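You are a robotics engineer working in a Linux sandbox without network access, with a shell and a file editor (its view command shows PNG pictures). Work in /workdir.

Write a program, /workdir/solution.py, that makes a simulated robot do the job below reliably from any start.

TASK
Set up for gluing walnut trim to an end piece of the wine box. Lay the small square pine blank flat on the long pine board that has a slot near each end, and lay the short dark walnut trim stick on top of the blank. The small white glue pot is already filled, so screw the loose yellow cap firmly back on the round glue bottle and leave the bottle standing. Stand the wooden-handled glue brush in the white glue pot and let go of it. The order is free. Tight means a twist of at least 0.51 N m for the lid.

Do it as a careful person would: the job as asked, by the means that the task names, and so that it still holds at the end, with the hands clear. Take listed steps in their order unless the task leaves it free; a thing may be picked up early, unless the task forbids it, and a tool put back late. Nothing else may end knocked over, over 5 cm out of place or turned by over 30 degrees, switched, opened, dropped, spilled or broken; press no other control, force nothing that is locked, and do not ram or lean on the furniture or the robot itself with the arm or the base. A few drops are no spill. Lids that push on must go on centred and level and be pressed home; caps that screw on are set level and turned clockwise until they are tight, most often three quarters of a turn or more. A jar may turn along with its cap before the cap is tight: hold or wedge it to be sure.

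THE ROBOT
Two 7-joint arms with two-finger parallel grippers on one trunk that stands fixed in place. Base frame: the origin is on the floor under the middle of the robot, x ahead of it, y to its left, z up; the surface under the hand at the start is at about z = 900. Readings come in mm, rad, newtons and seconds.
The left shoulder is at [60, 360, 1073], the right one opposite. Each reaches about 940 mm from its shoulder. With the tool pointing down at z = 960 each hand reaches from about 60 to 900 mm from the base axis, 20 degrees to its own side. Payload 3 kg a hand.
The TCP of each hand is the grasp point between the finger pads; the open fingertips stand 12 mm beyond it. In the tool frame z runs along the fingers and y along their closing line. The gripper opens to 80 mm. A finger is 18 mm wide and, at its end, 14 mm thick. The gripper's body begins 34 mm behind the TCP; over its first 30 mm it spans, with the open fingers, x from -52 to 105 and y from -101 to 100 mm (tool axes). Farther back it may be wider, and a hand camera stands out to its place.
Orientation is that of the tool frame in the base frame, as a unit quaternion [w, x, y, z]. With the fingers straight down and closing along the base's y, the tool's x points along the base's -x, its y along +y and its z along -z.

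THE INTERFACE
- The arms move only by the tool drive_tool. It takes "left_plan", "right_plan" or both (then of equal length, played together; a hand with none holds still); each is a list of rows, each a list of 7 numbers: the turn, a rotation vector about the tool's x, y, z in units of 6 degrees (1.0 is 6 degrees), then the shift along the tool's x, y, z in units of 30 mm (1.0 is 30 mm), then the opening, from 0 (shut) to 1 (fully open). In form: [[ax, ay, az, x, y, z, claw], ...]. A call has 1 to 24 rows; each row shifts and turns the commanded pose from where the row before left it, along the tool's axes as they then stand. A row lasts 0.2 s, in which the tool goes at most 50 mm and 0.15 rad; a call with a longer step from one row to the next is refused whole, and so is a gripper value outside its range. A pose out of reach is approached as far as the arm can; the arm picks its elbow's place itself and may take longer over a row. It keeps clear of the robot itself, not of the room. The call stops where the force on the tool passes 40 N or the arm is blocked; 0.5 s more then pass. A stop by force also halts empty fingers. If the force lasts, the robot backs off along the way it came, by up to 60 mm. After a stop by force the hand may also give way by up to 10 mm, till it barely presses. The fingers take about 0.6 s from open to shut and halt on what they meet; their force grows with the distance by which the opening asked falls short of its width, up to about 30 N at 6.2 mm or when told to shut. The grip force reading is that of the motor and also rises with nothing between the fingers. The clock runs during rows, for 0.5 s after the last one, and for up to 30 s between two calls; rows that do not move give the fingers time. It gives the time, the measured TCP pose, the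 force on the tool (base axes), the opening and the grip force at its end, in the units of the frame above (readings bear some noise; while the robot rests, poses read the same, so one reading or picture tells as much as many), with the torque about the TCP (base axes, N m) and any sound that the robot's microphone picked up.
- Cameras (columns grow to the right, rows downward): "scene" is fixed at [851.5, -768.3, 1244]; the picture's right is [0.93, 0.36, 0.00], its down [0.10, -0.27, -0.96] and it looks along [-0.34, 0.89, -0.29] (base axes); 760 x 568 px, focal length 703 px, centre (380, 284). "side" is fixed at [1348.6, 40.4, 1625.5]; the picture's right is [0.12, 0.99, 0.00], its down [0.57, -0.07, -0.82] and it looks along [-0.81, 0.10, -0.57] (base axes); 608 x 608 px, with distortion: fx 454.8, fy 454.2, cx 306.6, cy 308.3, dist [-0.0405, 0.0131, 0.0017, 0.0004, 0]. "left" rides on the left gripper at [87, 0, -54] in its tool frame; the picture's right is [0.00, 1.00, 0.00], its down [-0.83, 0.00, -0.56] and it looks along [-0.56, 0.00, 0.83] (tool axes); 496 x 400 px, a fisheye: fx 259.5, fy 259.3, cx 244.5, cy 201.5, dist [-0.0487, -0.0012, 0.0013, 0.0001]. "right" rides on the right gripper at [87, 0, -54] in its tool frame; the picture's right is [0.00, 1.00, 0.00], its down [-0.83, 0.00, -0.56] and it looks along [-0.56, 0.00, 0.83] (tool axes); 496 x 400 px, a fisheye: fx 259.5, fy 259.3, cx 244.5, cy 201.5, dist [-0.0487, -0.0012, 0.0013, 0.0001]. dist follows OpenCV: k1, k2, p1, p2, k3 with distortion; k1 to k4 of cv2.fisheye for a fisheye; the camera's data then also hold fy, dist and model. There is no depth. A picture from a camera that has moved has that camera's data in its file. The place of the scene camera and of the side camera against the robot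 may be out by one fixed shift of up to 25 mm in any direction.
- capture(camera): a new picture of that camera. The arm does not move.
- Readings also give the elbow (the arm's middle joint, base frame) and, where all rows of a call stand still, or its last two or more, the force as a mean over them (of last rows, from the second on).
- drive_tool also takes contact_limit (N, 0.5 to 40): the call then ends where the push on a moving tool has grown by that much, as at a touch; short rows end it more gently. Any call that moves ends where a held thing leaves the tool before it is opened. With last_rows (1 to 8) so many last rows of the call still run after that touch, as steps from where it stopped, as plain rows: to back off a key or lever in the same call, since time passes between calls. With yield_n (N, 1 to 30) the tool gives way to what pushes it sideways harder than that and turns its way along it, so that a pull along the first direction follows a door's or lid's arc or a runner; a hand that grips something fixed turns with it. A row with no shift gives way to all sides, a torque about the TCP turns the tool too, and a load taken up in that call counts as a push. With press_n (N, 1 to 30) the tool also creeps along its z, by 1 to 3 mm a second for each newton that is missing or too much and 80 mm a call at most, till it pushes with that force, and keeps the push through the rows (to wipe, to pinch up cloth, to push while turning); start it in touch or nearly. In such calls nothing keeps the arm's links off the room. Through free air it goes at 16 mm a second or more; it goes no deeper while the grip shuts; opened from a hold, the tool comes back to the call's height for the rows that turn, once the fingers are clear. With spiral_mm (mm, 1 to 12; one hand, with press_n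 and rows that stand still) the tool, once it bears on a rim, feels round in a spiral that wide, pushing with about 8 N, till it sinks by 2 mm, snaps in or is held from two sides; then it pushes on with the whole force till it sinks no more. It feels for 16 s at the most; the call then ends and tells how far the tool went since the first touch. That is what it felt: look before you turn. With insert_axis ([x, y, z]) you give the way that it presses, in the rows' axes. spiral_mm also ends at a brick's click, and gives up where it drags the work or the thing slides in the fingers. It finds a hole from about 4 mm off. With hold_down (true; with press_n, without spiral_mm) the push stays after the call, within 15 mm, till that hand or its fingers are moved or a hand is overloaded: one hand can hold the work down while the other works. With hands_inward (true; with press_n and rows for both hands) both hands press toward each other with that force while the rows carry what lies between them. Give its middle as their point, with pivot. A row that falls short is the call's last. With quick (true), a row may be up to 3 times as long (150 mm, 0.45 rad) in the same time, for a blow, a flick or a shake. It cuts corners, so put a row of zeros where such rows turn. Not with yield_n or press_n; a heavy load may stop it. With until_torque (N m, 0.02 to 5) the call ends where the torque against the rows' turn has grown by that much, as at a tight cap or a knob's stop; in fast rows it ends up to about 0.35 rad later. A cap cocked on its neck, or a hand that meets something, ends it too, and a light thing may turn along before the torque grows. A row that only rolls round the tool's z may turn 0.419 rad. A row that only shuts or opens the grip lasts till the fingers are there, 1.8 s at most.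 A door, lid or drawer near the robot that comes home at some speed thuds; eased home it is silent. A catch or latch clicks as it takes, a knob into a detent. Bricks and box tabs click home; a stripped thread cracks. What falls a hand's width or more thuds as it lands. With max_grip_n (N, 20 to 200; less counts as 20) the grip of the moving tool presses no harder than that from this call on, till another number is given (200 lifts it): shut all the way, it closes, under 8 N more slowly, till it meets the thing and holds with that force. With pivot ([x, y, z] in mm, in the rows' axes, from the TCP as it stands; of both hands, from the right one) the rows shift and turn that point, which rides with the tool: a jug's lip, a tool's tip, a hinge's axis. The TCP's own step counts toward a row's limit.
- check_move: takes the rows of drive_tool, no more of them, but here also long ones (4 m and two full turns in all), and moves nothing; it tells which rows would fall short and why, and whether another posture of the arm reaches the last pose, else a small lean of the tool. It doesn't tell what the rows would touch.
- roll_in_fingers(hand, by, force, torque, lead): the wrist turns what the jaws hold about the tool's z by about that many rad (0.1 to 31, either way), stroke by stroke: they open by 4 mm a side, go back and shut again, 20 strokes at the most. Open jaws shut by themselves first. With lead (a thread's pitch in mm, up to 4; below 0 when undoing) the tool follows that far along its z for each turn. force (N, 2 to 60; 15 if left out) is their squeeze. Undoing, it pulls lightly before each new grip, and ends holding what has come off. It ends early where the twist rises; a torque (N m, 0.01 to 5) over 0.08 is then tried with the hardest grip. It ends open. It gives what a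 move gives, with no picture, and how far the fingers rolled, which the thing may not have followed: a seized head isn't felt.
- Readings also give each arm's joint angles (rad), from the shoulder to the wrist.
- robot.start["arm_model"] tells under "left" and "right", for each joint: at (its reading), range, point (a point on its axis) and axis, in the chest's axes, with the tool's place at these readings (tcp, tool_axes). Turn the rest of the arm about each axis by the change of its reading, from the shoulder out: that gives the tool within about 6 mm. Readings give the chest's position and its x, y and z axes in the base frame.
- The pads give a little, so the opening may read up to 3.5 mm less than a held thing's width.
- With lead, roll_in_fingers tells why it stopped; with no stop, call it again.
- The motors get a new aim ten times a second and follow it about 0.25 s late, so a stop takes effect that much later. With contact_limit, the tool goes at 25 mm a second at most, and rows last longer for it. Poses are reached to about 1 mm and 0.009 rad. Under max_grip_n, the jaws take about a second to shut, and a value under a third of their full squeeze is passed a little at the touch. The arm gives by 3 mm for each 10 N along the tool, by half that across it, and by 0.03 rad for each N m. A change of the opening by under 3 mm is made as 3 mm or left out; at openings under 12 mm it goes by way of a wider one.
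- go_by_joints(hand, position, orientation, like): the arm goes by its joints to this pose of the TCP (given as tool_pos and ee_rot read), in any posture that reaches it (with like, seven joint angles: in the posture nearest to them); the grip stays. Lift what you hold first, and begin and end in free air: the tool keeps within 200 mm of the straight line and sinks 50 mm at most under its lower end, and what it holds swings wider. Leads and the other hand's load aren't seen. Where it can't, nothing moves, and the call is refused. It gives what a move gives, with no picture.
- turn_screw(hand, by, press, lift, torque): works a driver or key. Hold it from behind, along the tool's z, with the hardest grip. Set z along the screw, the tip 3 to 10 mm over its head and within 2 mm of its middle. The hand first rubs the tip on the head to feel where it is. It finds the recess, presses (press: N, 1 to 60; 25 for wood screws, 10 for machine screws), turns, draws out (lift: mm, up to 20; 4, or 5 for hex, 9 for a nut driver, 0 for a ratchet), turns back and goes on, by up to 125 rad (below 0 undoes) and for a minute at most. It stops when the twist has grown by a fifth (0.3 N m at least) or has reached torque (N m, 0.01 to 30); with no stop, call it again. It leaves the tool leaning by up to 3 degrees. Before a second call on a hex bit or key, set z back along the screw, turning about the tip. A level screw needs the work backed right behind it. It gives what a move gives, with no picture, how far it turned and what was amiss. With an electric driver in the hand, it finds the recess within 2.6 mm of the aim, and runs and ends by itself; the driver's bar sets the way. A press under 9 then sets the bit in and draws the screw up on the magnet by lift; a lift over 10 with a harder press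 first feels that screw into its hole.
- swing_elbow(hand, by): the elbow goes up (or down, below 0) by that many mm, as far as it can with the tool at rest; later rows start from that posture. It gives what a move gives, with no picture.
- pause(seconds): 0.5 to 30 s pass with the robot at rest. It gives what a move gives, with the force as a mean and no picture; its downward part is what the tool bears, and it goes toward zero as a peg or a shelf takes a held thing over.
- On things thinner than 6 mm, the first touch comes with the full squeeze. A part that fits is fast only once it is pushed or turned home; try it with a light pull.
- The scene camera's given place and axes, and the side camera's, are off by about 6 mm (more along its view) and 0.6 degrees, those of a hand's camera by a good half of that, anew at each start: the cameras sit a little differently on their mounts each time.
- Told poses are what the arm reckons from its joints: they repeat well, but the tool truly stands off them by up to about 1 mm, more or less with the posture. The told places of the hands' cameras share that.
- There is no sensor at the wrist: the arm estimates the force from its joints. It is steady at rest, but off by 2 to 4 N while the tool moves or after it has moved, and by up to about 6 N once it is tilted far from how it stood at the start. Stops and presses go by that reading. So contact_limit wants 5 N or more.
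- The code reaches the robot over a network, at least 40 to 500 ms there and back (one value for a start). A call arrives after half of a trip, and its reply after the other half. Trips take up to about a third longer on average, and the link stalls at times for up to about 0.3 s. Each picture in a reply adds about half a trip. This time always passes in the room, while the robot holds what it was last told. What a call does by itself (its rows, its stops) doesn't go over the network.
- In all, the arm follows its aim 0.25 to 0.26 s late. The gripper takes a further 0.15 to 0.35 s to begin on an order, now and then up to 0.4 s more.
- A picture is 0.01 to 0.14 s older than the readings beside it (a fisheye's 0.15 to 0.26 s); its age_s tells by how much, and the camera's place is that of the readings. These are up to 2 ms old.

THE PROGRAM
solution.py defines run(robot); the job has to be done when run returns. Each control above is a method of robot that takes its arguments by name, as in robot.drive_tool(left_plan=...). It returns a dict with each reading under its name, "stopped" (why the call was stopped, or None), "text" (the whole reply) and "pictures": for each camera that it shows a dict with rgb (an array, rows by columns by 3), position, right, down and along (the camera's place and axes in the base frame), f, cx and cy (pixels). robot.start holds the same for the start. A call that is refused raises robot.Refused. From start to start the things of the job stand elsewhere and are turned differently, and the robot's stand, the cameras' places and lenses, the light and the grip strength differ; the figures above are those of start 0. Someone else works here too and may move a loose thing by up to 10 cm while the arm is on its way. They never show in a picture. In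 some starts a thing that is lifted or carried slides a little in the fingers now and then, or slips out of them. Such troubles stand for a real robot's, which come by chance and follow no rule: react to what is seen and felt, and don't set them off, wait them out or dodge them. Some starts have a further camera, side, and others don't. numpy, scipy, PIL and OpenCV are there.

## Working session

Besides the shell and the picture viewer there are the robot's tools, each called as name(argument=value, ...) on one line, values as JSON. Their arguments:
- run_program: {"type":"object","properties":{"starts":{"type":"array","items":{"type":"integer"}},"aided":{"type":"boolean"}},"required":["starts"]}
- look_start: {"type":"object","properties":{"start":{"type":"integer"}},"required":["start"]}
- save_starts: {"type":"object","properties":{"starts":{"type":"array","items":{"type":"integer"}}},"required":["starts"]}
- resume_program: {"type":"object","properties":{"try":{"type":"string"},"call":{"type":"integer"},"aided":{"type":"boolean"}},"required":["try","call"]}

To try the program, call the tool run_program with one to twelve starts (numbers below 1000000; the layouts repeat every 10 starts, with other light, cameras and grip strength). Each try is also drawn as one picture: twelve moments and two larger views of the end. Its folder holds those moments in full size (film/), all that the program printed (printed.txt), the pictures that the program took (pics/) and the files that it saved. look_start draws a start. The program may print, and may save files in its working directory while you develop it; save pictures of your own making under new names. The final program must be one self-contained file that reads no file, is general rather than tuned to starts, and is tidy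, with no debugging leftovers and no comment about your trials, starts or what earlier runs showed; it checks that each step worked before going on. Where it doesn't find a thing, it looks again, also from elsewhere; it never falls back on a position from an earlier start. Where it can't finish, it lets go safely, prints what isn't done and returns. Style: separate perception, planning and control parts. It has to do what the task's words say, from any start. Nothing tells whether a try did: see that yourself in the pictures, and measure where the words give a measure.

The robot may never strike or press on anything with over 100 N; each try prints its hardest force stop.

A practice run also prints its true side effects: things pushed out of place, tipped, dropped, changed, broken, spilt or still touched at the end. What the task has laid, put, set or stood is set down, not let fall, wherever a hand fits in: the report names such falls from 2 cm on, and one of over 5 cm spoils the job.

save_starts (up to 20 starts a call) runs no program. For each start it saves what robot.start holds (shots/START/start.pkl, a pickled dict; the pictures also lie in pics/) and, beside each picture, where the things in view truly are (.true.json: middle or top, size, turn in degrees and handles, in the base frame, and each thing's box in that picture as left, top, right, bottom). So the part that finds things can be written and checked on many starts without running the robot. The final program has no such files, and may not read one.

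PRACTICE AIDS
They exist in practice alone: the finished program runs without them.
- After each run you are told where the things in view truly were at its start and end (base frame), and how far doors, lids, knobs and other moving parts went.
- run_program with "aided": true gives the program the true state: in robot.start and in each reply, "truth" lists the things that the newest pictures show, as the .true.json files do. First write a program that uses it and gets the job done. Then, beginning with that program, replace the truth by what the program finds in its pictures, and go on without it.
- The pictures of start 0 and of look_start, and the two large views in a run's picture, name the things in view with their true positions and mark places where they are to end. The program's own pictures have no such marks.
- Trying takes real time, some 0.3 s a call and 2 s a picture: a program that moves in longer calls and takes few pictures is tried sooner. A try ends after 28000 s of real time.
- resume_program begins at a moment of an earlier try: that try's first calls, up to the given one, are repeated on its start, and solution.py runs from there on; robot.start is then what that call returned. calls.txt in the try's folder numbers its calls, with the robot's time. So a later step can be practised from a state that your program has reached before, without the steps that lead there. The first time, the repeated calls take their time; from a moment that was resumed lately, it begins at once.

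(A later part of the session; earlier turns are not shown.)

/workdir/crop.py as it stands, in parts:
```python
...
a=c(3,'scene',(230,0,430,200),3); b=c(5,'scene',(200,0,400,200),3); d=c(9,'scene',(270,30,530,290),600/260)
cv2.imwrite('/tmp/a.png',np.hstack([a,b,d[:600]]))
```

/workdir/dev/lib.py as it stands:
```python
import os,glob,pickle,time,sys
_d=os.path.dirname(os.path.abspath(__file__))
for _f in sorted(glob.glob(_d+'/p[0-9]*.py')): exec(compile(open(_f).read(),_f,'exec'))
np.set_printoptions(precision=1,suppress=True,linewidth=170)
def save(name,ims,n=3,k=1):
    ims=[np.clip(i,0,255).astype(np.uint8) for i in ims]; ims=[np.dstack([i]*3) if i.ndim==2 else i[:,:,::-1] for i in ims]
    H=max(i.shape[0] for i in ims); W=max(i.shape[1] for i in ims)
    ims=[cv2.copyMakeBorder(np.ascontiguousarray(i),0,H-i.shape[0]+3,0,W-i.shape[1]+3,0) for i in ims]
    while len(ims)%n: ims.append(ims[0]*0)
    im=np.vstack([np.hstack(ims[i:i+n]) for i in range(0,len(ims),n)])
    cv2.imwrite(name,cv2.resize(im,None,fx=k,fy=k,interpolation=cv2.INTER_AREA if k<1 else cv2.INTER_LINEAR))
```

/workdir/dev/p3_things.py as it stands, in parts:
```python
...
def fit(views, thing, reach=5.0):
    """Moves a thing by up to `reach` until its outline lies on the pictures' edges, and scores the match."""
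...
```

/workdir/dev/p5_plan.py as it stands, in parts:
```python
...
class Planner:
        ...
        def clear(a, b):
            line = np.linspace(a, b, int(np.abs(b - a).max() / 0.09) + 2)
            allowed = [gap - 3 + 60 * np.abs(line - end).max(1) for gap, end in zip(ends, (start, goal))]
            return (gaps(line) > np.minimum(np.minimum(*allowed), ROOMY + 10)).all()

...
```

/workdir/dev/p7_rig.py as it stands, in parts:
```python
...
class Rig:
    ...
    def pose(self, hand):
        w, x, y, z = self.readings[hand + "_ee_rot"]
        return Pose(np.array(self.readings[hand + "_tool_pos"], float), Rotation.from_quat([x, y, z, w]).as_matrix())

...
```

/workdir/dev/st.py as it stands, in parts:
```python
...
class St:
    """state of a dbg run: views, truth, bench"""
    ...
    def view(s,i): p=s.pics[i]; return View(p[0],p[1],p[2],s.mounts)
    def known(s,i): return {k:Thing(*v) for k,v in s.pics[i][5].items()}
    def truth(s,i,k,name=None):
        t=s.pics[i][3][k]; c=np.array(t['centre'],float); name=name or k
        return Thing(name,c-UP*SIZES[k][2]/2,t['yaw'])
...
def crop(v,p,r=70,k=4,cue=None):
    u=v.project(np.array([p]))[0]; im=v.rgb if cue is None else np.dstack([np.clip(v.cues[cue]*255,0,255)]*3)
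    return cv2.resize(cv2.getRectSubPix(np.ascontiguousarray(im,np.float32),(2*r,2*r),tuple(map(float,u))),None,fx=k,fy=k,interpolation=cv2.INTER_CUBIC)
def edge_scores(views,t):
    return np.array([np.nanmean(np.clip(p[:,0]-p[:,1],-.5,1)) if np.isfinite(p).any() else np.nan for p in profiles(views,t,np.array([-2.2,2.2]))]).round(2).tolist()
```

run_program(starts=[30,31,32,33,34,35,36,37,38,39], aided=true)

```text
start 30: the program ran to its end; ended at 1970 s after 983 calls; force stops 0; side effects: none; picture: runs/023_start30/film.png
truly, at the start (base frame, mm): square pine blank middle [559.0, -42.0, 909.0], turned -20.0 degrees; pine board face top [781.0, -35.0, 918.0], turned 57.0 degrees; short walnut trim middle [670.0, -288.0, 905.0], turned 34.0 degrees; round glue bottle middle [518.0, 108.0, 984.0], turned -6.0 degrees; glue brush middle [499.0, 424.0, 905.0], turned 88.0 degrees; glue pot top [748.0, 516.0, 904.0], turned 82.0 degrees; black stand middle [3120.0, -1841.0, 457.0], turned -90.0 degrees; beech joining wafer middle [777.0, -276.0, 906.0], turned -87.0 degrees; slotted pine board middle [781.0, -35.0, 909.0], turned 57.0 degrees; beech joining wafer middle [805.0, -276.0, 906.0], turned -92.0 degrees; beech joining wafer middle [777.0, -338.0, 906.0], turned -94.0 degrees; shallow steel tray middle [805.0, -307.0, 907.0], turned -90.0 degrees; beech joining wafer middle [833.0, -276.0, 906.0], turned -86.0 degrees; beech joining wafer middle [805.0, -338.0, 906.0], turned -85.0 degrees; lid middle [650.0, 238.0, 910.0], turned -90.0 degrees; beech joining wafer middle [833.0, -338.0, 906.0], turned -93.0 degrees
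truly, at the end (base frame, mm): square pine blank middle [784.0, -37.0, 927.0], turned -33.0 degrees; pine board face top [781.0, -35.0, 918.0], turned 57.0 degrees; short walnut trim middle [783.0, -39.0, 941.0], turned 57.0 degrees; round glue bottle middle [519.0, 108.0, 984.0], turned -7.0 degrees; glue brush middle [544.0, 417.0, 905.0], turned 104.0 degrees; glue pot top [748.0, 516.0, 904.0], turned 82.0 degrees; black stand middle [3120.0, -1841.0, 457.0], turned -90.0 degrees; lid middle [519.0, 108.0, 1062.0], turned 17.0 degrees; glue pot middle [748.0, 516.0, 920.0], turned 82.0 degrees; sanding block middle [810.0, 403.0, 915.0], turned 0.0 degrees; sanding disc middle [953.0, 540.0, 1025.0], turned to 0.0 degrees (shut 0.0, open 360.0)
truly, parts that move: sliding box lid slides from 0 (shut) to 330 (open) mm: 0 at the start, 0 to 0 on the way, 0 at the end; sanding disc turns from 0 (shut) to 360 (open) degrees: 0 at the start, 0 to 0 on the way, 0 at the end; sander switch turns from -22 (shut) to 22 (open) degrees: -22 at the start, -22 to -22 on the way, -22 at the end
While laying the blank on the board: no way to the blank was found.
While laying the blank on the board: the blank is not where it was.
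While laying the blank on the board: the blank is not where it was.
While laying the blank on the board: the blank is not where it was.
While standing the brush in the pot: the pot is not where it was.
While standing the brush in the pot: the left hand was stopped: stopped in row 5 (left hand): the held thing left the tool; the commanded pose is now the measured one.
While standing the brush in the pot: there is no room to work.
While standing the brush in the pot: there is no room to work.
While laying the blank on the board: the blank is not where it was.
While laying the blank on the board: the blank is not where it was.
While standing the brush in the pot: there is no room to work.
While standing the brush in the pot: there is no room to work.
While standing the brush in the pot: there is no room to work.
While standing the brush in the pot: there is no room to work.
Not done: standing the brush in the pot.

start 31: the program ran to its end; ended at 1566 s after 878 calls; force stops 0; side effects: none; picture: runs/023_start31/film.png
truly, at the start (base frame, mm): square pine blank middle [281.0, -214.0, 909.0], turned -7.0 degrees; pine board face top [480.0, -312.0, 918.0], turned -90.0 degrees; short walnut trim middle [403.0, -412.0, 905.0], turned 87.0 degrees; round glue bottle middle [449.0, 71.0, 984.0], turned -163.0 degrees; glue brush middle [346.0, 291.0, 905.0], turned 89.0 degrees; glue pot top [778.0, 21.0, 904.0], turned -145.0 degrees; black stand middle [2870.0, -2191.0, 457.0], turned -90.0 degrees; sliding box lid middle [745.0, -363.0, 1000.0], slid to 0.0 (shut 0.0, open 330.0); slotted pine board middle [480.0, -312.0, 909.0], turned -90.0 degrees; sanding disc middle [703.0, 190.0, 1025.0], turned to 0.0 degrees (shut 0.0,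 open 360.0); beech joining wafer middle [527.0, -536.0, 906.0], turned -87.0 degrees; pine wine box middle [745.0, -350.0, 956.0], turned -90.0 degrees; beech joining wafer middle [555.0, -536.0, 906.0], turned -92.0 degrees; beech joining wafer middle [583.0, -536.0, 906.0], turned -86.0 degrees; sanding block middle [560.0, 143.0, 915.0], turned 0.0 degrees; lid middle [400.0, -22.0, 910.0], turned -90.0 degrees
truly, at the end (base frame, mm): square pine blank middle [281.0, -214.0, 909.0], turned -7.0 degrees; pine board face top [480.0, -312.0, 918.0], turned -90.0 degrees; short walnut trim middle [403.0, -412.0, 905.0], turned 87.0 degrees; round glue bottle middle [449.0, 71.0, 984.0], turned -164.0 degrees; glue brush middle [346.0, 291.0, 905.0], turned 89.0 degrees; glue pot top [778.0, 21.0, 904.0], turned -145.0 degrees; slotted pine board middle [480.0, -312.0, 909.0], turned -90.0 degrees; lid middle [449.0, 71.0, 1062.0], turned 12.0 degrees; beech joining wafer middle [527.0, -536.0, 906.0], turned -87.0 degrees; beech joining wafer middle [555.0, -536.0, 906.0], turned -92.0 degrees
truly, parts that move: sliding box lid slides from 0 (shut) to 330 (open) mm: 0 at the start, 0 to 0 on the way, 0 at the end; sanding disc turns from 0 (shut) to 360 (open) degrees: 0 at the start, 0 to 0 on the way, 0 at the end; sander switch turns from -22 (shut) to 22 (open) degrees: -22 at the start, -22 to -22 on the way, -22 at the end
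While laying the blank on the board: there is no room to work.
While laying the blank on the board: there is no room to work.
While laying the blank on the board: there is no room to work.
While laying the blank on the board: there is no room to work.
While laying the blank on the board: there is no room to work.
While laying the blank on the board: there is no room to work.
While laying the blank on the board: there is no room to work.
While laying the blank on the board: there is no room to work.
Not done: laying the blank on the board.
Not done: laying the trim on the blank.
Not done: standing the brush in the pot.

start 32: the simulator could not run this start; take another

start 33: the program ran to its end; ended at 916 s after 503 calls; force stops 0; side effects: none; picture: runs/023_start33/film.png
truly, at the start (base frame, mm): square pine blank middle [600.0, -40.0, 909.0], turned 2.0 degrees; pine board face top [791.0, 84.0, 918.0], turned -85.0 degrees; short walnut trim middle [604.0, -165.0, 905.0], turned 72.0 degrees; round glue bottle middle [566.0, 95.0, 984.0], turned -54.0 degrees; glue brush middle [707.0, 435.0, 905.0], turned -10.0 degrees; glue pot top [836.0, 331.0, 904.0], turned 149.0 degrees; lid middle [700.0, 300.0, 910.0], turned -90.0 degrees; glue pot middle [836.0, 331.0, 920.0], turned 149.0 degrees; sanding block middle [860.0, 465.0, 915.0], turned 0.0 degrees
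truly, at the end (base frame, mm): square pine blank middle [791.0, 82.0, 927.0], turned -84.0 degrees; pine board face top [791.0, 84.0, 918.0], turned -85.0 degrees; short walnut trim middle [790.0, 82.0, 941.0], turned 96.0 degrees; round glue bottle middle [563.0, 92.0, 984.0], turned -52.0 degrees; glue brush middle [835.0, 329.0, 984.0], turned -26.0 degrees; glue pot top [836.0, 331.0, 904.0], turned 149.0 degrees; black stand middle [3170.0, -1791.0, 457.0], turned -90.0 degrees; glue pot middle [836.0, 331.0, 920.0], turned 149.0 degrees; sanding block middle [860.0, 465.0, 915.0], turned 0.0 degrees; tape measure middle [1030.0, 320.0, 933.0], turned -20.0 degrees; sanding disc middle [1003.0, 590.0, 1025.0], turned to 0.0 degrees (shut 0.0, open 360.0); sander switch middle [1075.0, 507.0, 988.0], turned to -22.0 degrees (shut -22.0, open 22.0); slotted pine board middle [791.0, 84.0, 909.0], turned -85.0 degrees; lid middle [563.0, 92.0, 1062.0], turned 16.0 degrees; wine bottle middle [1200.0, 330.0, 1050.0], turned -80.0 degrees; sliding box lid middle [1045.0, 37.0, 1000.0], slid to 0.0 (shut 0.0, open 330.0)
truly, parts that move: sanding disc turns from 0 (shut) to 360 (open) degrees: 0 at the start, 0 to 0 on the way, 0 at the end; sliding box lid slides from 0 (shut) to 330 (open) mm: 0 at the start, 0 to 0 on the way, 0 at the end; sander switch turns from -22 (shut) to 22 (open) degrees: -22 at the start, -22 to -22 on the way, -22 at the end

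start 34: the program ran to its end; ended at 1902 s after 1119 calls; force stops 0; side effects: none; picture: runs/023_start34/film.png
truly, at the start (base frame, mm): square pine blank middle [498.0, -54.0, 909.0], turned -59.0 degrees; pine board face top [655.0, -40.0, 918.0], turned -88.0 degrees; short walnut trim middle [474.0, -242.0, 905.0], turned -148.0 degrees; round glue bottle middle [626.0, 336.0, 984.0], turned 39.0 degrees; glue brush middle [492.0, 333.0, 905.0], turned -107.0 degrees; glue pot top [753.0, 210.0, 904.0], turned -163.0 degrees; black stand middle [3070.0, -1841.0, 457.0], turned -90.0 degrees; slotted pine board middle [655.0, -40.0, 909.0], turned -88.0 degrees; beech joining wafer middle [727.0, -288.0, 906.0], turned -87.0 degrees; beech joining wafer middle [755.0, -288.0, 906.0], turned -92.0 degrees; beech joining wafer middle [783.0, -288.0, 906.0], turned -86.0 degrees; lid middle [600.0, 226.0, 910.0], turned -90.0 degrees; shallow steel tray middle [755.0, -319.0, 907.0], turned -90.0 degrees; beech joining wafer middle [727.0, -350.0, 906.0], turned -94.0 degrees; beech joining wafer middle [755.0, -350.0, 906.0], turned -85.0 degrees; beech joining wafer middle [783.0, -350.0, 906.0], turned -93.0 degrees
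truly, at the end (base frame, mm): square pine blank middle [444.0, -92.0, 909.0], turned -88.0 degrees; pine board face top [655.0, -40.0, 918.0], turned -88.0 degrees; short walnut trim middle [474.0, -242.0, 905.0], turned -148.0 degrees; round glue bottle middle [625.0, 335.0, 984.0], turned 41.0 degrees; glue brush middle [752.0, 209.0, 985.0], turned -107.0 degrees; glue pot top [753.0, 210.0, 904.0], turned -163.0 degrees; slotted pine board middle [655.0, -40.0, 909.0], turned -88.0 degrees; beech joining wafer middle [727.0, -288.0, 906.0], turned -87.0 degrees; beech joining wafer middle [755.0, -288.0, 906.0], turned -92.0 degrees; beech joining wafer middle [727.0, -350.0, 906.0], turned -94.0 degrees; shallow steel tray middle [755.0, -319.0, 907.0], turned -90.0 degrees; beech joining wafer middle [783.0, -288.0, 906.0], turned -86.0 degrees; beech joining wafer middle [755.0, -350.0, 906.0], turned -85.0 degrees; beech joining wafer middle [783.0, -350.0, 906.0], turned -93.0 degrees
truly, parts that move: sanding disc turns from 0 (shut) to 360 (open) degrees: 0 at the start, 0 to 0 on the way, 0 at the end; sliding box lid slides from 0 (shut) to 330 (open) mm: 0 at the start, 0 to 0 on the way, 0 at the end; sander switch turns from -22 (shut) to 22 (open) degrees: -22 at the start, -22 to -22 on the way, -22 at the end
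While screwing the cap tight: go_by_joints was refused: it found no way there; nothing moved.
While screwing the cap tight: there is no room to work.
While screwing the cap tight: no way to the bottle was found.
While screwing the cap tight: there is no room to work.
While laying the blank on the board: the blank is not where it was.
While laying the blank on the board: the blank is not where it was.
While laying the blank on the board: the blank is not where it was.
While laying the blank on the board: the blank is not where it was.
While screwing the cap tight: there is no room to work.
While screwing the cap tight: there is no room to work.
While laying the blank on the board: the blank is not where it was.
While laying the blank on the board: the blank is not where it was.
While laying the blank on the board: the blank is not where it was.
While laying the blank on the board: the blank is not where it was.
Not done: laying the blank on the board.
Not done: laying the trim on the blank.

start 35: the program ran to its end; ended at 1088 s after 526 calls; force stops 0; side effects: none; picture: runs/023_start35/film.png
truly, at the start (base frame, mm): square pine blank middle [568.0, -99.0, 909.0], turned 174.0 degrees; pine board face top [740.0, -134.0, 918.0], turned 110.0 degrees; short walnut trim middle [526.0, -318.0, 905.0], turned -70.0 degrees; round glue bottle middle [533.0, 49.0, 984.0], turned 11.0 degrees; glue brush middle [593.0, 302.0, 905.0], turned 6.0 degrees; glue pot top [760.0, 164.0, 904.0], turned 13.0 degrees; slotted pine board middle [740.0, -134.0, 909.0], turned 110.0 degrees; lid middle [650.0, 123.0, 910.0], turned -90.0 degrees; beech joining wafer middle [777.0, -391.0, 906.0], turned -87.0 degrees; beech joining wafer middle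 [805.0, -391.0, 906.0], turned -92.0 degrees; glue pot middle [760.0, 164.0, 920.0], turned 13.0 degrees; beech joining wafer middle [833.0, -391.0, 906.0], turned -86.0 degrees; shallow steel tray middle [805.0, -422.0, 907.0], turned -90.0 degrees; beech joining wafer middle [777.0, -453.0, 906.0], turned -94.0 degrees; beech joining wafer middle [805.0, -453.0, 906.0], turned -85.0 degrees; sanding block middle [810.0, 288.0, 915.0], turned 0.0 degrees
truly, at the end (base frame, mm): square pine blank middle [742.0, -133.0, 927.0], turned -161.0 degrees; pine board face top [740.0, -134.0, 918.0], turned 110.0 degrees; short walnut trim middle [742.0, -133.0, 941.0], turned -71.0 degrees; round glue bottle middle [533.0, 48.0, 984.0], turned 11.0 degrees; glue brush middle [759.0, 165.0, 984.0], turned 19.0 degrees; glue pot top [760.0, 164.0, 904.0], turned 13.0 degrees; black stand middle [3120.0, -1841.0, 457.0], turned -90.0 degrees; glue pot middle [760.0, 164.0, 920.0], turned 13.0 degrees; sanding block middle [810.0, 288.0, 915.0], turned 0.0 degrees; lid middle [533.0, 48.0, 1062.0], turned 14.0 degrees; tape measure middle [980.0, 270.0, 933.0], turned -20.0 degrees; sliding box lid middle [995.0, -13.0, 1000.0], slid to 0.0 (shut 0.0, open 330.0); pine wine box middle [995.0, 0.0, 956.0], turned -90.0 degrees; slotted pine board middle [740.0, -134.0, 909.0], turned 110.0 degrees; sander switch middle [1025.0, 457.0, 988.0], turned to -22.0 degrees (shut -22.0, open 22.0); wine bottle middle [1150.0, 280.0, 1050.0], turned -80.0 degrees
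truly, parts that move: sliding box lid slides from 0 (shut) to 330 (open) mm: 0 at the start, 0 to 0 on the way, 0 at the end; sanding disc turns from 0 (shut) to 360 (open) degrees: 0 at the start, 0 to 0 on the way, 0 at the end; sander switch turns from -22 (shut) to 22 (open) degrees: -22 at the start, -22 to -22 on the way, -22 at the end

start 36: the program ran to its end; ended at 1835 s after 1075 calls; force stops 0; side effects: none; picture: runs/023_start36/film.png
truly, at the start (base frame, mm): square pine blank middle [525.0, 74.0, 909.0], turned 58.0 degrees; pine board face top [739.0, 35.0, 918.0], turned -90.0 degrees; short walnut trim middle [500.0, -111.0, 905.0], turned -53.0 degrees; round glue bottle middle [574.0, 303.0, 984.0], turned -99.0 degrees; glue brush middle [658.0, 548.0, 905.0], turned 87.0 degrees; glue pot top [761.0, 368.0, 904.0], turned 100.0 degrees; slotted pine board middle [739.0, 35.0, 909.0], turned -90.0 degrees; lid middle [650.0, 302.0, 910.0], turned -90.0 degrees
truly, at the end (base frame, mm): square pine blank middle [741.0, 36.0, 927.0], turned 90.0 degrees; pine board face top [739.0, 35.0, 918.0], turned -90.0 degrees; short walnut trim middle [500.0, -111.0, 905.0], turned -53.0 degrees; round glue bottle middle [573.0, 299.0, 984.0], turned -100.0 degrees; glue brush middle [657.0, 547.0, 905.0], turned 86.0 degrees; glue pot top [761.0, 368.0, 904.0], turned 100.0 degrees; black stand middle [3120.0, -1791.0, 457.0], turned -90.0 degrees; lid middle [573.0, 299.0, 1062.0], turned 17.0 degrees; sanding block middle [810.0, 467.0, 915.0], turned 0.0 degrees; glue pot middle [761.0, 368.0, 920.0], turned 100.0 degrees; sanding disc middle [953.0, 590.0, 1025.0], turned to 0.0 degrees (shut 0.0,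 open 360.0); sander switch middle [1025.0, 507.0, 988.0], turned to -22.0 degrees (shut -22.0, open 22.0); tape measure middle [980.0, 320.0, 933.0], turned -20.0 degrees
truly, parts that move: sanding disc turns from 0 (shut) to 360 (open) degrees: 0 at the start, 0 to 0 on the way, 0 at the end; sander switch turns from -22 (shut) to 22 (open) degrees: -22 at the start, -22 to -22 on the way, -22 at the end; sliding box lid slides from 0 (shut) to 330 (open) mm: 0 at the start, 0 to 0 on the way, 0 at the end
While standing the brush in the pot: the pot is not where it was.
While standing the brush in the pot: the pot is not where it was.
While standing the brush in the pot: the pot is not where it was.
While standing the brush in the pot: the pot is not where it was.
While standing the brush in the pot: the pot is not where it was.
While standing the brush in the pot: the pot is not where it was.
While standing the brush in the pot: the pot is not where it was.
While standing the brush in the pot: the brush is not where it was.
Not done: laying the trim on the blank.
Not done: standing the brush in the pot.

start 37: the program ran to its end; ended at 173 s after 99 calls; force stops 0; side effects: none; picture: runs/023_start37/film.png
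truly, at the start (base frame, mm): square pine blank middle [544.0, -4.0, 909.0], turned -15.0 degrees; pine board face top [781.0, -9.0, 918.0], turned 113.0 degrees; short walnut trim middle [522.0, -118.0, 905.0], turned -167.0 degrees; round glue bottle middle [556.0, 124.0, 984.0], turned -17.0 degrees; glue brush middle [689.0, 435.0, 905.0], turned 122.0 degrees; glue pot top [733.0, 272.0, 904.0], turned -94.0 degrees; lid middle [650.0, 246.0, 910.0], turned -90.0 degrees; glue pot middle [733.0, 272.0, 920.0], turned -94.0 degrees; slotted pine board middle [781.0, -9.0, 909.0], turned 113.0 degrees; sanding block middle [810.0, 411.0, 915.0], turned 0.0 degrees; beech joining wafer middle [777.0, -268.0, 906.0], turned -87.0 degrees; beech joining wafer middle [805.0, -268.0, 906.0], turned -92.0 degrees; shallow steel tray middle [805.0, -299.0, 907.0], turned -90.0 degrees; beech joining wafer middle [833.0, -268.0, 906.0], turned -86.0 degrees; beech joining wafer middle [777.0, -330.0, 906.0], turned -94.0 degrees
truly, at the end (base frame, mm): square pine blank middle [544.0, -4.0, 909.0], turned -15.0 degrees; pine board face top [781.0, -9.0, 918.0], turned 113.0 degrees; short walnut trim middle [522.0, -118.0, 905.0], turned -167.0 degrees; round glue bottle middle [556.0, 124.0, 984.0], turned -17.0 degrees; glue brush middle [689.0, 435.0, 905.0], turned 122.0 degrees; glue pot top [733.0, 272.0, 904.0], turned -94.0 degrees
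truly, parts that move: sliding box lid slides from 0 (shut) to 330 (open) mm: 0 at the start, 0 to 0 on the way, 0 at the end; sanding disc turns from 0 (shut) to 360 (open) degrees: 0 at the start, 0 to 0 on the way, 0 at the end; sander switch turns from -22 (shut) to 22 (open) degrees: -22 at the start, -22 to -22 on the way, -22 at the end
Stopped: go_by_joints was refused: it found no way there; nothing moved.
Not done: screwing the cap tight.
Not done: putting the bottle back.
Not done: laying the blank on the board.
Not done: laying the trim on the blank.
Not done: standing the brush in the pot.

start 38: the program ran to its end; ended at 910 s after 510 calls; force stops 0; side effects: none; picture: runs/023_start38/film.png
truly, at the start (base frame, mm): square pine blank middle [472.0, -192.0, 909.0], turned 100.0 degrees; pine board face top [760.0, -157.0, 918.0], turned 100.0 degrees; short walnut trim middle [601.0, -282.0, 905.0], turned 120.0 degrees; round glue bottle middle [601.0, -62.0, 984.0], turned -69.0 degrees; glue brush middle [494.0, 113.0, 905.0], turned 13.0 degrees; glue pot top [570.0, 238.0, 904.0], turned 14.0 degrees; glue pot middle [570.0, 238.0, 920.0], turned 14.0 degrees; lid middle [634.0, 110.0, 910.0], turned -90.0 degrees; slotted pine board middle [760.0, -157.0, 909.0], turned 100.0 degrees; beech joining wafer middle [761.0, -404.0, 906.0], turned -87.0 degrees; sanding block middle [794.0, 275.0, 915.0], turned 0.0 degrees
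truly, at the end (base frame, mm): square pine blank middle [760.0, -158.0, 927.0], turned 9.0 degrees; pine board face top [760.0, -157.0, 918.0], turned 100.0 degrees; short walnut trim middle [759.0, -158.0, 941.0], turned 9.0 degrees; round glue bottle middle [601.0, -62.0, 984.0], turned -69.0 degrees; glue brush middle [568.0, 238.0, 985.0], turned 98.0 degrees; glue pot top [570.0, 238.0, 904.0], turned 14.0 degrees; lid middle [601.0, -62.0, 1062.0], turned 16.0 degrees; glue pot middle [570.0, 238.0, 920.0], turned 14.0 degrees; sanding block middle [794.0, 275.0, 915.0], turned 0.0 degrees; slotted pine board middle [760.0, -157.0, 909.0], turned 100.0 degrees; sliding box lid middle [945.0, -63.0, 1000.0], slid to 0.0 (shut 0.0, open 330.0); tape measure middle [930.0, 220.0, 933.0], turned -20.0 degrees; pine wine box middle [945.0, -50.0, 956.0], turned -90.0 degrees
truly, parts that move: sanding disc turns from 0 (shut) to 360 (open) degrees: 0 at the start, 0 to 0 on the way, 0 at the end; sander switch turns from -22 (shut) to 22 (open) degrees: -22 at the start, -22 to -22 on the way, -22 at the end; sliding box lid slides from 0 (shut) to 330 (open) mm: 0 at the start, 0 to 0 on the way, 0 at the end

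start 39: the program ran to its end; ended at 1593 s after 720 calls; force stops 0; side effects: none; picture: runs/023_start39/film.png
truly, at the start (base frame, mm): square pine blank middle [562.0, -133.0, 909.0], turned -131.0 degrees; pine board face top [730.0, -171.0, 918.0], turned -90.0 degrees; short walnut trim middle [614.0, -311.0, 905.0], turned -35.0 degrees; round glue bottle middle [556.0, 52.0, 984.0], turned 144.0 degrees; glue brush middle [583.0, 371.0, 905.0], turned -30.0 degrees; glue pot top [841.0, -43.0, 904.0], turned 61.0 degrees; black stand middle [3120.0, -1841.0, 457.0], turned -90.0 degrees; lid middle [650.0, 119.0, 910.0], turned -90.0 degrees; sanding block middle [810.0, 284.0, 915.0], turned 0.0 degrees; slotted pine board middle [730.0, -171.0, 909.0], turned -90.0 degrees
truly, at the end (base frame, mm): square pine blank middle [733.0, -168.0, 927.0], turned -90.0 degrees; pine board face top [730.0, -171.0, 918.0], turned -90.0 degrees; short walnut trim middle [734.0, -167.0, 941.0], turned 1.0 degrees; round glue bottle middle [556.0, 52.0, 984.0], turned 142.0 degrees; glue brush middle [839.0, -42.0, 985.0], turned -17.0 degrees; glue pot top [841.0, -43.0, 904.0], turned 61.0 degrees; sliding box lid middle [995.0, -13.0, 1000.0], slid to 0.0 (shut 0.0, open 330.0); glue pot middle [841.0, -43.0, 920.0], turned 61.0 degrees; pine wine box middle [995.0, 0.0, 956.0], turned -90.0 degrees; slotted pine board middle [730.0, -171.0, 909.0], turned -90.0 degrees; lid middle [556.0, 52.0, 1062.0], turned 13.0 degrees; sanding block middle [810.0, 284.0, 915.0], turned 0.0 degrees; tape measure middle [980.0, 270.0, 933.0], turned -20.0 degrees; beech joining wafer middle [833.0, -395.0, 906.0], turned -86.0 degrees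; beech joining wafer middle [805.0, -395.0, 906.0], turned -92.0 degrees; beech joining wafer middle [777.0, -395.0, 906.0], turned -87.0 degrees
truly, parts that move: sanding disc turns from 0 (shut) to 360 (open) degrees: 0 at the start, 0 to 0 on the way, 0 at the end; sander switch turns from -22 (shut) to 22 (open) degrees: -22 at the start, -22 to -22 on the way, -22 at the end; sliding box lid slides from 0 (shut) to 330 (open) mm: 0 at the start, 0 to 0 on the way, 0 at the end
While screwing the cap tight: no way to the bottle was found.
While screwing the cap tight: no way to the cap was found.
While screwing the cap tight: no way to the cap was found.
While laying the blank on the board: no way to the blank was found.
```

```bash
cd /workdir; for s in 30 31 33 34 35 36 37 38 39; do echo "--- $s $(tail -1 runs/023_start$s/log.txt)"; grep -E "TROUBLE|INHAND|Error|no route|onward fails|touch|eased" runs/023_start$s/log.txt | cut -c1-165 | sed "s/'name': 'glue brush', //; s/'size.*11.0\], //" | awk '{k=$3 $4 $5 $6 $7 $8; c[k]++; if(c[k]<=2) print}' | head -14; done
```

```text
--- 30 1969.1 end real 4419 twist 0.76
 570.5 !! TROUBLE in lay_blank no way to the blank was found pic 42 call 283
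 691.7 !! TROUBLE in watch the blank is not where it was pic 53 call 340
 768.0 !! TROUBLE in watch the blank is not where it was pic 61 call 384
 882.5    INHAND brush moved [-1.8 -1.1  1.7] tilt off 0.1 [651.0, 523.0, 1042.0] 160.0 80
 885.1 !! TROUBLE in watch the pot is not where it was pic 73 call 453
 896.0    INHAND brush moved [ 1.5  1.3 -1.7] tilt off 0.1 [499.0, 424.0, 967.0] 88.0 0
 971.8    INHAND brush moved [15.  33.2 74.9] tilt off 11.1 [544.0, 417.0, 905.0] 104.0 0
 971.8 !! TROUBLE in go the left hand was stopped: stopped in row 5 (left hand): the held thing left the tool; the commanded pose is now the measured one pic 82 call
1027.0 !! TROUBLE in stand_brush there is no room to work pic 88 call 539
1104.6 !! TROUBLE in stand_brush there is no room to work pic 94 call 568
1478.1    INHAND blank moved [-0.5 -1.8  1.2] tilt off 3.1 [784.0, -37.0, 953.0] -33.0 39
--- 31 1566.3 end real 8454 twist 0.92875
 824.6 !! TROUBLE in lay_blank there is no room to work pic 99 call 527
 902.1 !! TROUBLE in lay_blank there is no room to work pic 105 call 561
--- 33  915.5 end real 827 twist 0.9550000000000001
 605.5    INHAND blank moved [-0.1 -1.6  0.7] tilt off 1.9 [791.0, 80.0, 954.0] -85.0 40
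 759.4   touch -3.4 gap [3.47, 0.26]
 768.8   eased {'centre': [835.0, 329.0, 984.0], 'yaw': -26.0, 'tilt': 90, 'foot_top_z': [904.0, 1065.0]}
--- 34 1902.2 end real 2331 twist 0.88625
 342.3 !! TROUBLE in call go_by_joints was refused: it found no way there; nothing moved pic 34 call 197
 397.0 !! TROUBLE in cap_bottle there is no room to work pic 40 call 234
 483.8 !! TROUBLE in cap_bottle no way to the bottle was found pic 46 call 272
 559.5 !! TROUBLE in cap_bottle there is no room to work pic 52 call 308
 661.5 !! TROUBLE in watch the blank is not where it was pic 57 call 338
 727.8 !! TROUBLE in watch the blank is not where it was pic 65 call 380
 948.4   touch -3.0 gap [3.0, 0.41]
 956.1   eased {'centre': [752.0, 209.0, 985.0], 'yaw': -107.0, 'tilt': 90, 'foot_top_z': [904.0, 1065.0]}
--- 35 1087.4 end real 964 twist 0.71875
 717.5    INHAND blank moved [ 0.5 -2.1  0.6] tilt off 2.3 [743.0, -133.0, 953.0] -160.0 39
 914.4   touch -1.3 gap [1.37, 0.17]
 924.9   eased {'centre': [759.0, 165.0, 984.0], 'yaw': 19.0, 'tilt': 90, 'foot_top_z': [904.0, 1065.0]}
--- 36 1834.8 end real 1564 twist 0.82
 910.5    INHAND blank moved [-0.4  1.8 -0.4] tilt off 1.6 [743.0, 35.0, 957.0] 90.0 40
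 993.3 !! TROUBLE in watch the pot is not where it was pic 98 call 562
1092.1 !! TROUBLE in watch the pot is not where it was pic 108 call 622
1727.7 !! TROUBLE in watch the brush is not where it was pic 173 call 1010
--- 37  172.8 end real 99 twist 0.0
 168.8 !! TROUBLE in call go_by_joints was refused: it found no way there; nothing moved pic 18 call 96
--- 38  909.5 end real 978 twist 0.70875
 586.9    INHAND blank moved [ 0.9 -1.3 -2. ] tilt off -0.8 [760.0, -162.0, 1149.0] 11.0 46
 594.8    INHAND blank moved [ 1.  -0.6 -0.4] tilt off 2.0 [760.0, -160.0, 957.0] 11.0 40
 733.7    INHAND brush moved [ 2.  -0.   1.3] tilt off -0.1 [534.0, 178.0, 1040.0] 61.0 90
 758.7   touch -1.7 gap [1.71, 0.34]
 767.4   eased {'centre': [568.0, 238.0, 985.0], 'yaw': 98.0, 'tilt': 90, 'foot_top_z': [904.0, 1065.0]}
--- 39 1591.9 end real 1519 twist 0.7050000000000001
 354.7 !! TROUBLE in cap_bottle no way to the bottle was found pic 30 call 160
 492.2 !! TROUBLE in seat_cap no way to the cap was found pic 38 call 207
 628.4 !! TROUBLE in seat_cap no way to the cap was found pic 46 call 258
1062.8 !! TROUBLE in lay_blank no way to the blank was found pic 68 call 460
1228.3    INHAND blank moved [-0.1 -2.   1.5] tilt off 1.6 [734.0, -170.0, 957.0] -90.0 40
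1428.5   touch -2.1 gap [2.11, 0.47]
1436.4   eased {'centre': [839.0, -42.0, 985.0], 'yaw': -17.0, 'tilt': 90, 'foot_top_z': [904.0, 1065.0]}
```

```bash
cd /workdir/dev && cat why.py; for s in 31 36; do head -9 ../runs/023_start$s/log.txt | cut -c1-150; done; grep -E "^ *[0-9.]+ (==|  begin)" ../runs/023_start31/log.txt | sed -n 1,22p | cut -c1-110; nproc
```

```text
import sys; sys.path.insert(0,'/workdir/dev'); sys.path.insert(0,'/tmp')
from p import *
from collections import Counter
def blame(P,pts,rad,touch=()):
    g={'clutter':(P.space.to_clutter(pts)-rad).min(),'bench':(P.space.to_bench(pts)-rad).min()}
    g|={n:(t.distance(pts)-rad).min() for n,t in P.space.things.items() if n not in touch}
    return g
def why(P,plans,bodies=None,limit=600,seeds=30):
    C=Counter(); rng=np.random.default_rng(0); plans=list(plans)
    if len(plans)>limit: plans=[plans[k] for k in rng.choice(len(plans),limit,replace=False)]
    for plan in plans:
        stops=plan.draft(); arm=P.arms[plan.hand]
        if not stops: C['nodraft']+=1; continue
        far=[n for n,s in stops.items() if np.linalg.norm(s.pose.backed(207).p-arm.shoulder)>=810]
        if far: C[plan.hand[0]+' far '+far[0]]+=1; continue
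        legs=[];prev=None;bad=None
        for n,s in stops.items():
            leg=prev.line_to(s.pose,30,12) if prev else [s.pose]; prev=s.pose; legs+=[(n,x) for x in leg]
            hb=hand_balls(s.opening); g=blame(P,placed(hb,*stacked(leg)),hb[:,3],s.touching)
            if len(s.load): g|={'L'+k:v for k,v in blame(P,placed(s.load,*stacked(leg)),0,s.touching).items() if k!='bench'}
            k=min(g,key=g.get)
            if g[k]<0: bad=f'{plan.hand[0]} {n} hits {k}'; break
        if bad: C[bad]+=1; continue
        q=P.scatter(plan.hand,arm.at,seeds); oth=(bodies or {}).get(other(plan.hand),np.array([[0,0,5000.,1]]))
        for j,(n,x) in enumerate(legs):
            now,e=arm.solve(np.tile(x.p,(len(q),1)),np.tile(x.R,(len(q),1,1)),q,40 if j==0 else 4,j==0)
            ok=(e<3)&(arm.slack(now)>0.15)
            if not ok.any():
                b=e.argmin(); sl=np.minimum(now[b]-arm.low,arm.high-now[b]); bad=f'{plan.hand[0]} {n} IK '+(f'q{sl.argmin()+1}' if sl.min()<0.15 else 'reach'); break
            now=now[ok]; r=P.arm_room(plan.hand,now,oth)-12
            if r.max()<0:
                c=arm.link_centres(*arm.frames(now[r.argmax()][None]))[0]; m=arm.links>=3; g=blame(P,c[m],arm.balls[m,3]); k=min(g,key=g.get)
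                bad=f'{plan.hand[0]} {n} arm {k if g[k]<12 else "self"}'; break
            q=now[r>0]
        C[bad or plan.hand[0]+' OK']+=1
    print('   ',dict(C.most_common(14)),'OK',C['l OK'],C['r OK'])
 252.5 == sweep [] call 149 pic 31 real 414
 442.0 == sweep [] call 270 pic 60 real 516
 584.0 survey 87 views, real 595 call 379 [221.2   0.  900. ] [array([-0.2,  3.8,  4.8]), array([-1.2,  2.5, -3.1])]
 584.0    board [ 480.1 -311.9  900. ] 90 s1.00 err [0.1 0.1] -0
 584.0    bottle [449.4  71.  900. ] 0 s1.00 err [0.4 0. ] 0
 584.0    cap [400.2 -21.4 900. ] 0 s1.00 err [0.2 0.6] 0
 584.0    brush [347.3 292.1 900. ] 89 s0.97 err [1.3 1.1] -0
 584.0    trim [ 403.8 -411.8  900. ] 87 s1.00 err [0.8 0.2] -0
 584.0    blank [ 280.9 -213.7  900. ] 172 s1.00 err [-0.1  0.3] -1
 268.1 == sweep [] call 151 pic 31 real 408
 449.1 == sweep [] call 255 pic 55 real 502
 575.8 survey 73 views, real 568 call 337 [470.1   0.  900. ] [array([ 2.9,  0.3, -4.9]), array([ 2.7, -0. ,  2.2])]
 575.8    board [738.2  35.1 900. ] 90 s1.00 err [-0.8  0.1] 0
 575.8    bottle [573.1 303.2 900. ] 0 s1.00 err [-0.9  0.2] 0
 575.8    pot [759.6 368.1 900. ] 0 s0.78 err [-1.4  0.1] 0
 575.8    cap [649.  302.5 900. ] 0 s1.00 err [-1.   0.5] 0
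 575.8    brush [656.9 549.5 900. ] 87 s1.00 err [-1.1  1.5] -0
 575.8    blank [524.   74.3 900. ] 58 s1.00 err [-1.   0.3] 0
 252.5 == sweep [] call 149 pic 31 real 414
 442.0 == sweep [] call 270 pic 60 real 516
 584.0 == cap_bottle [] call 379 pic 87 real 595
 584.0 == transfer ['cap'] call 379 pic 87 real 682
 622.2   begin left c2.2 moving  (300, 18, 60, 0)  14 0
 657.2   begin left c1.1 holding 15 87
 667.5 == seat_cap ['right'] call 418 pic 93 real 744
 673.6   begin right c2.0 capping (90, 0, 60, 0) 90
 697.5 == screw [] call 438 pic 97 real 774
 781.0 == let_go [] call 498 pic 97 real 853
 796.7 == inspect ['bottle'] call 509 pic 97 real 864
 824.6 == lay_blank [] call 527 pic 100 real 879
 824.6 == let_go [] call 527 pic 100 real 2188
 857.1 == check [] call 529 pic 100 real 2200
 857.1 == inspect ['board'] call 529 pic 100 real 2200
 877.9 == inspect ['blank'] call 544 pic 103 real 2212
 902.1 == lay_blank [] call 561 pic 106 real 2226
 902.1 == let_go [] call 561 pic 106 real 3247
 934.5 == check [] call 563 pic 106 real 3258
 934.5 == inspect ['board'] call 563 pic 106 real 3258
 951.1 == inspect ['blank'] call 574 pic 109 real 3269
 972.8 == lay_blank [] call 590 pic 112 real 3283
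2
```

```bash
cd /workdir/dev && python3 - <<'EOF'
from st import *
ims=[]
for run,i,k in (('023_start30',53,'blank'),('023_start34',57,'blank'),('023_start30',73,'pot'),('023_start36',98,'pot'),('023_start36',173,'brush')):
    s=St(run); v=s.view(i); t0=s.known(i)[k]; t=fit([v],t0); print(run,i,k,t0.foot,s.truth(i,k).foot,round(t.score,2),t.sighted,edge_scores([v],t))
    ims+=[v.rgb*(0.5+0.5*v.clear[...,None])]
s=St('023_start36'); V=[s.view(i) for i in range(20)]
t=fit(V,s.truth(19,'trim')); print(t,edge_scores(V,t)); v=min(V,key=lambda v:np.linalg.norm(v.pose.p-t.foot)); ims.append(crop(v,t.foot,66,3))
save('/tmp/a.png',ims,3,0.8)
EOF
```

```text
023_start30 53 blank [491.2 -96.2 900. ] [492. -97. 900.] 0.25 1.0 [0.72, 1.0, 0.92, -0.12]
023_start34 57 blank [443.4 -92.7 900. ] [444. -92. 900.] 0.29 1.0 [0.32, 0.76, 1.0, 0.05]
023_start30 73 pot [746.9 513.9 900. ] [748. 516. 900.] 0.0 0.6666666666666666 [0.0, nan, 0.0]
023_start36 98 pot [759.6 368.1 900. ] [761. 368. 900.] 0.06 0.6666666666666666 [0.22, nan, 0.0]
023_start36 173 brush [655.7 548.8 900. ] [657.  547.  899.5] 0.4 1.0 [1.0, 0.0, 1.0, 1.0, 0.76, 0.98]
Thing(name='trim', foot=array([ 498.4, -109.4,  900. ]), yaw=np.float64(-52.89601665072748), score=0.3097527319330059, sighted=1.0) [1.0, 1.0, 1.0, -0.1]
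```

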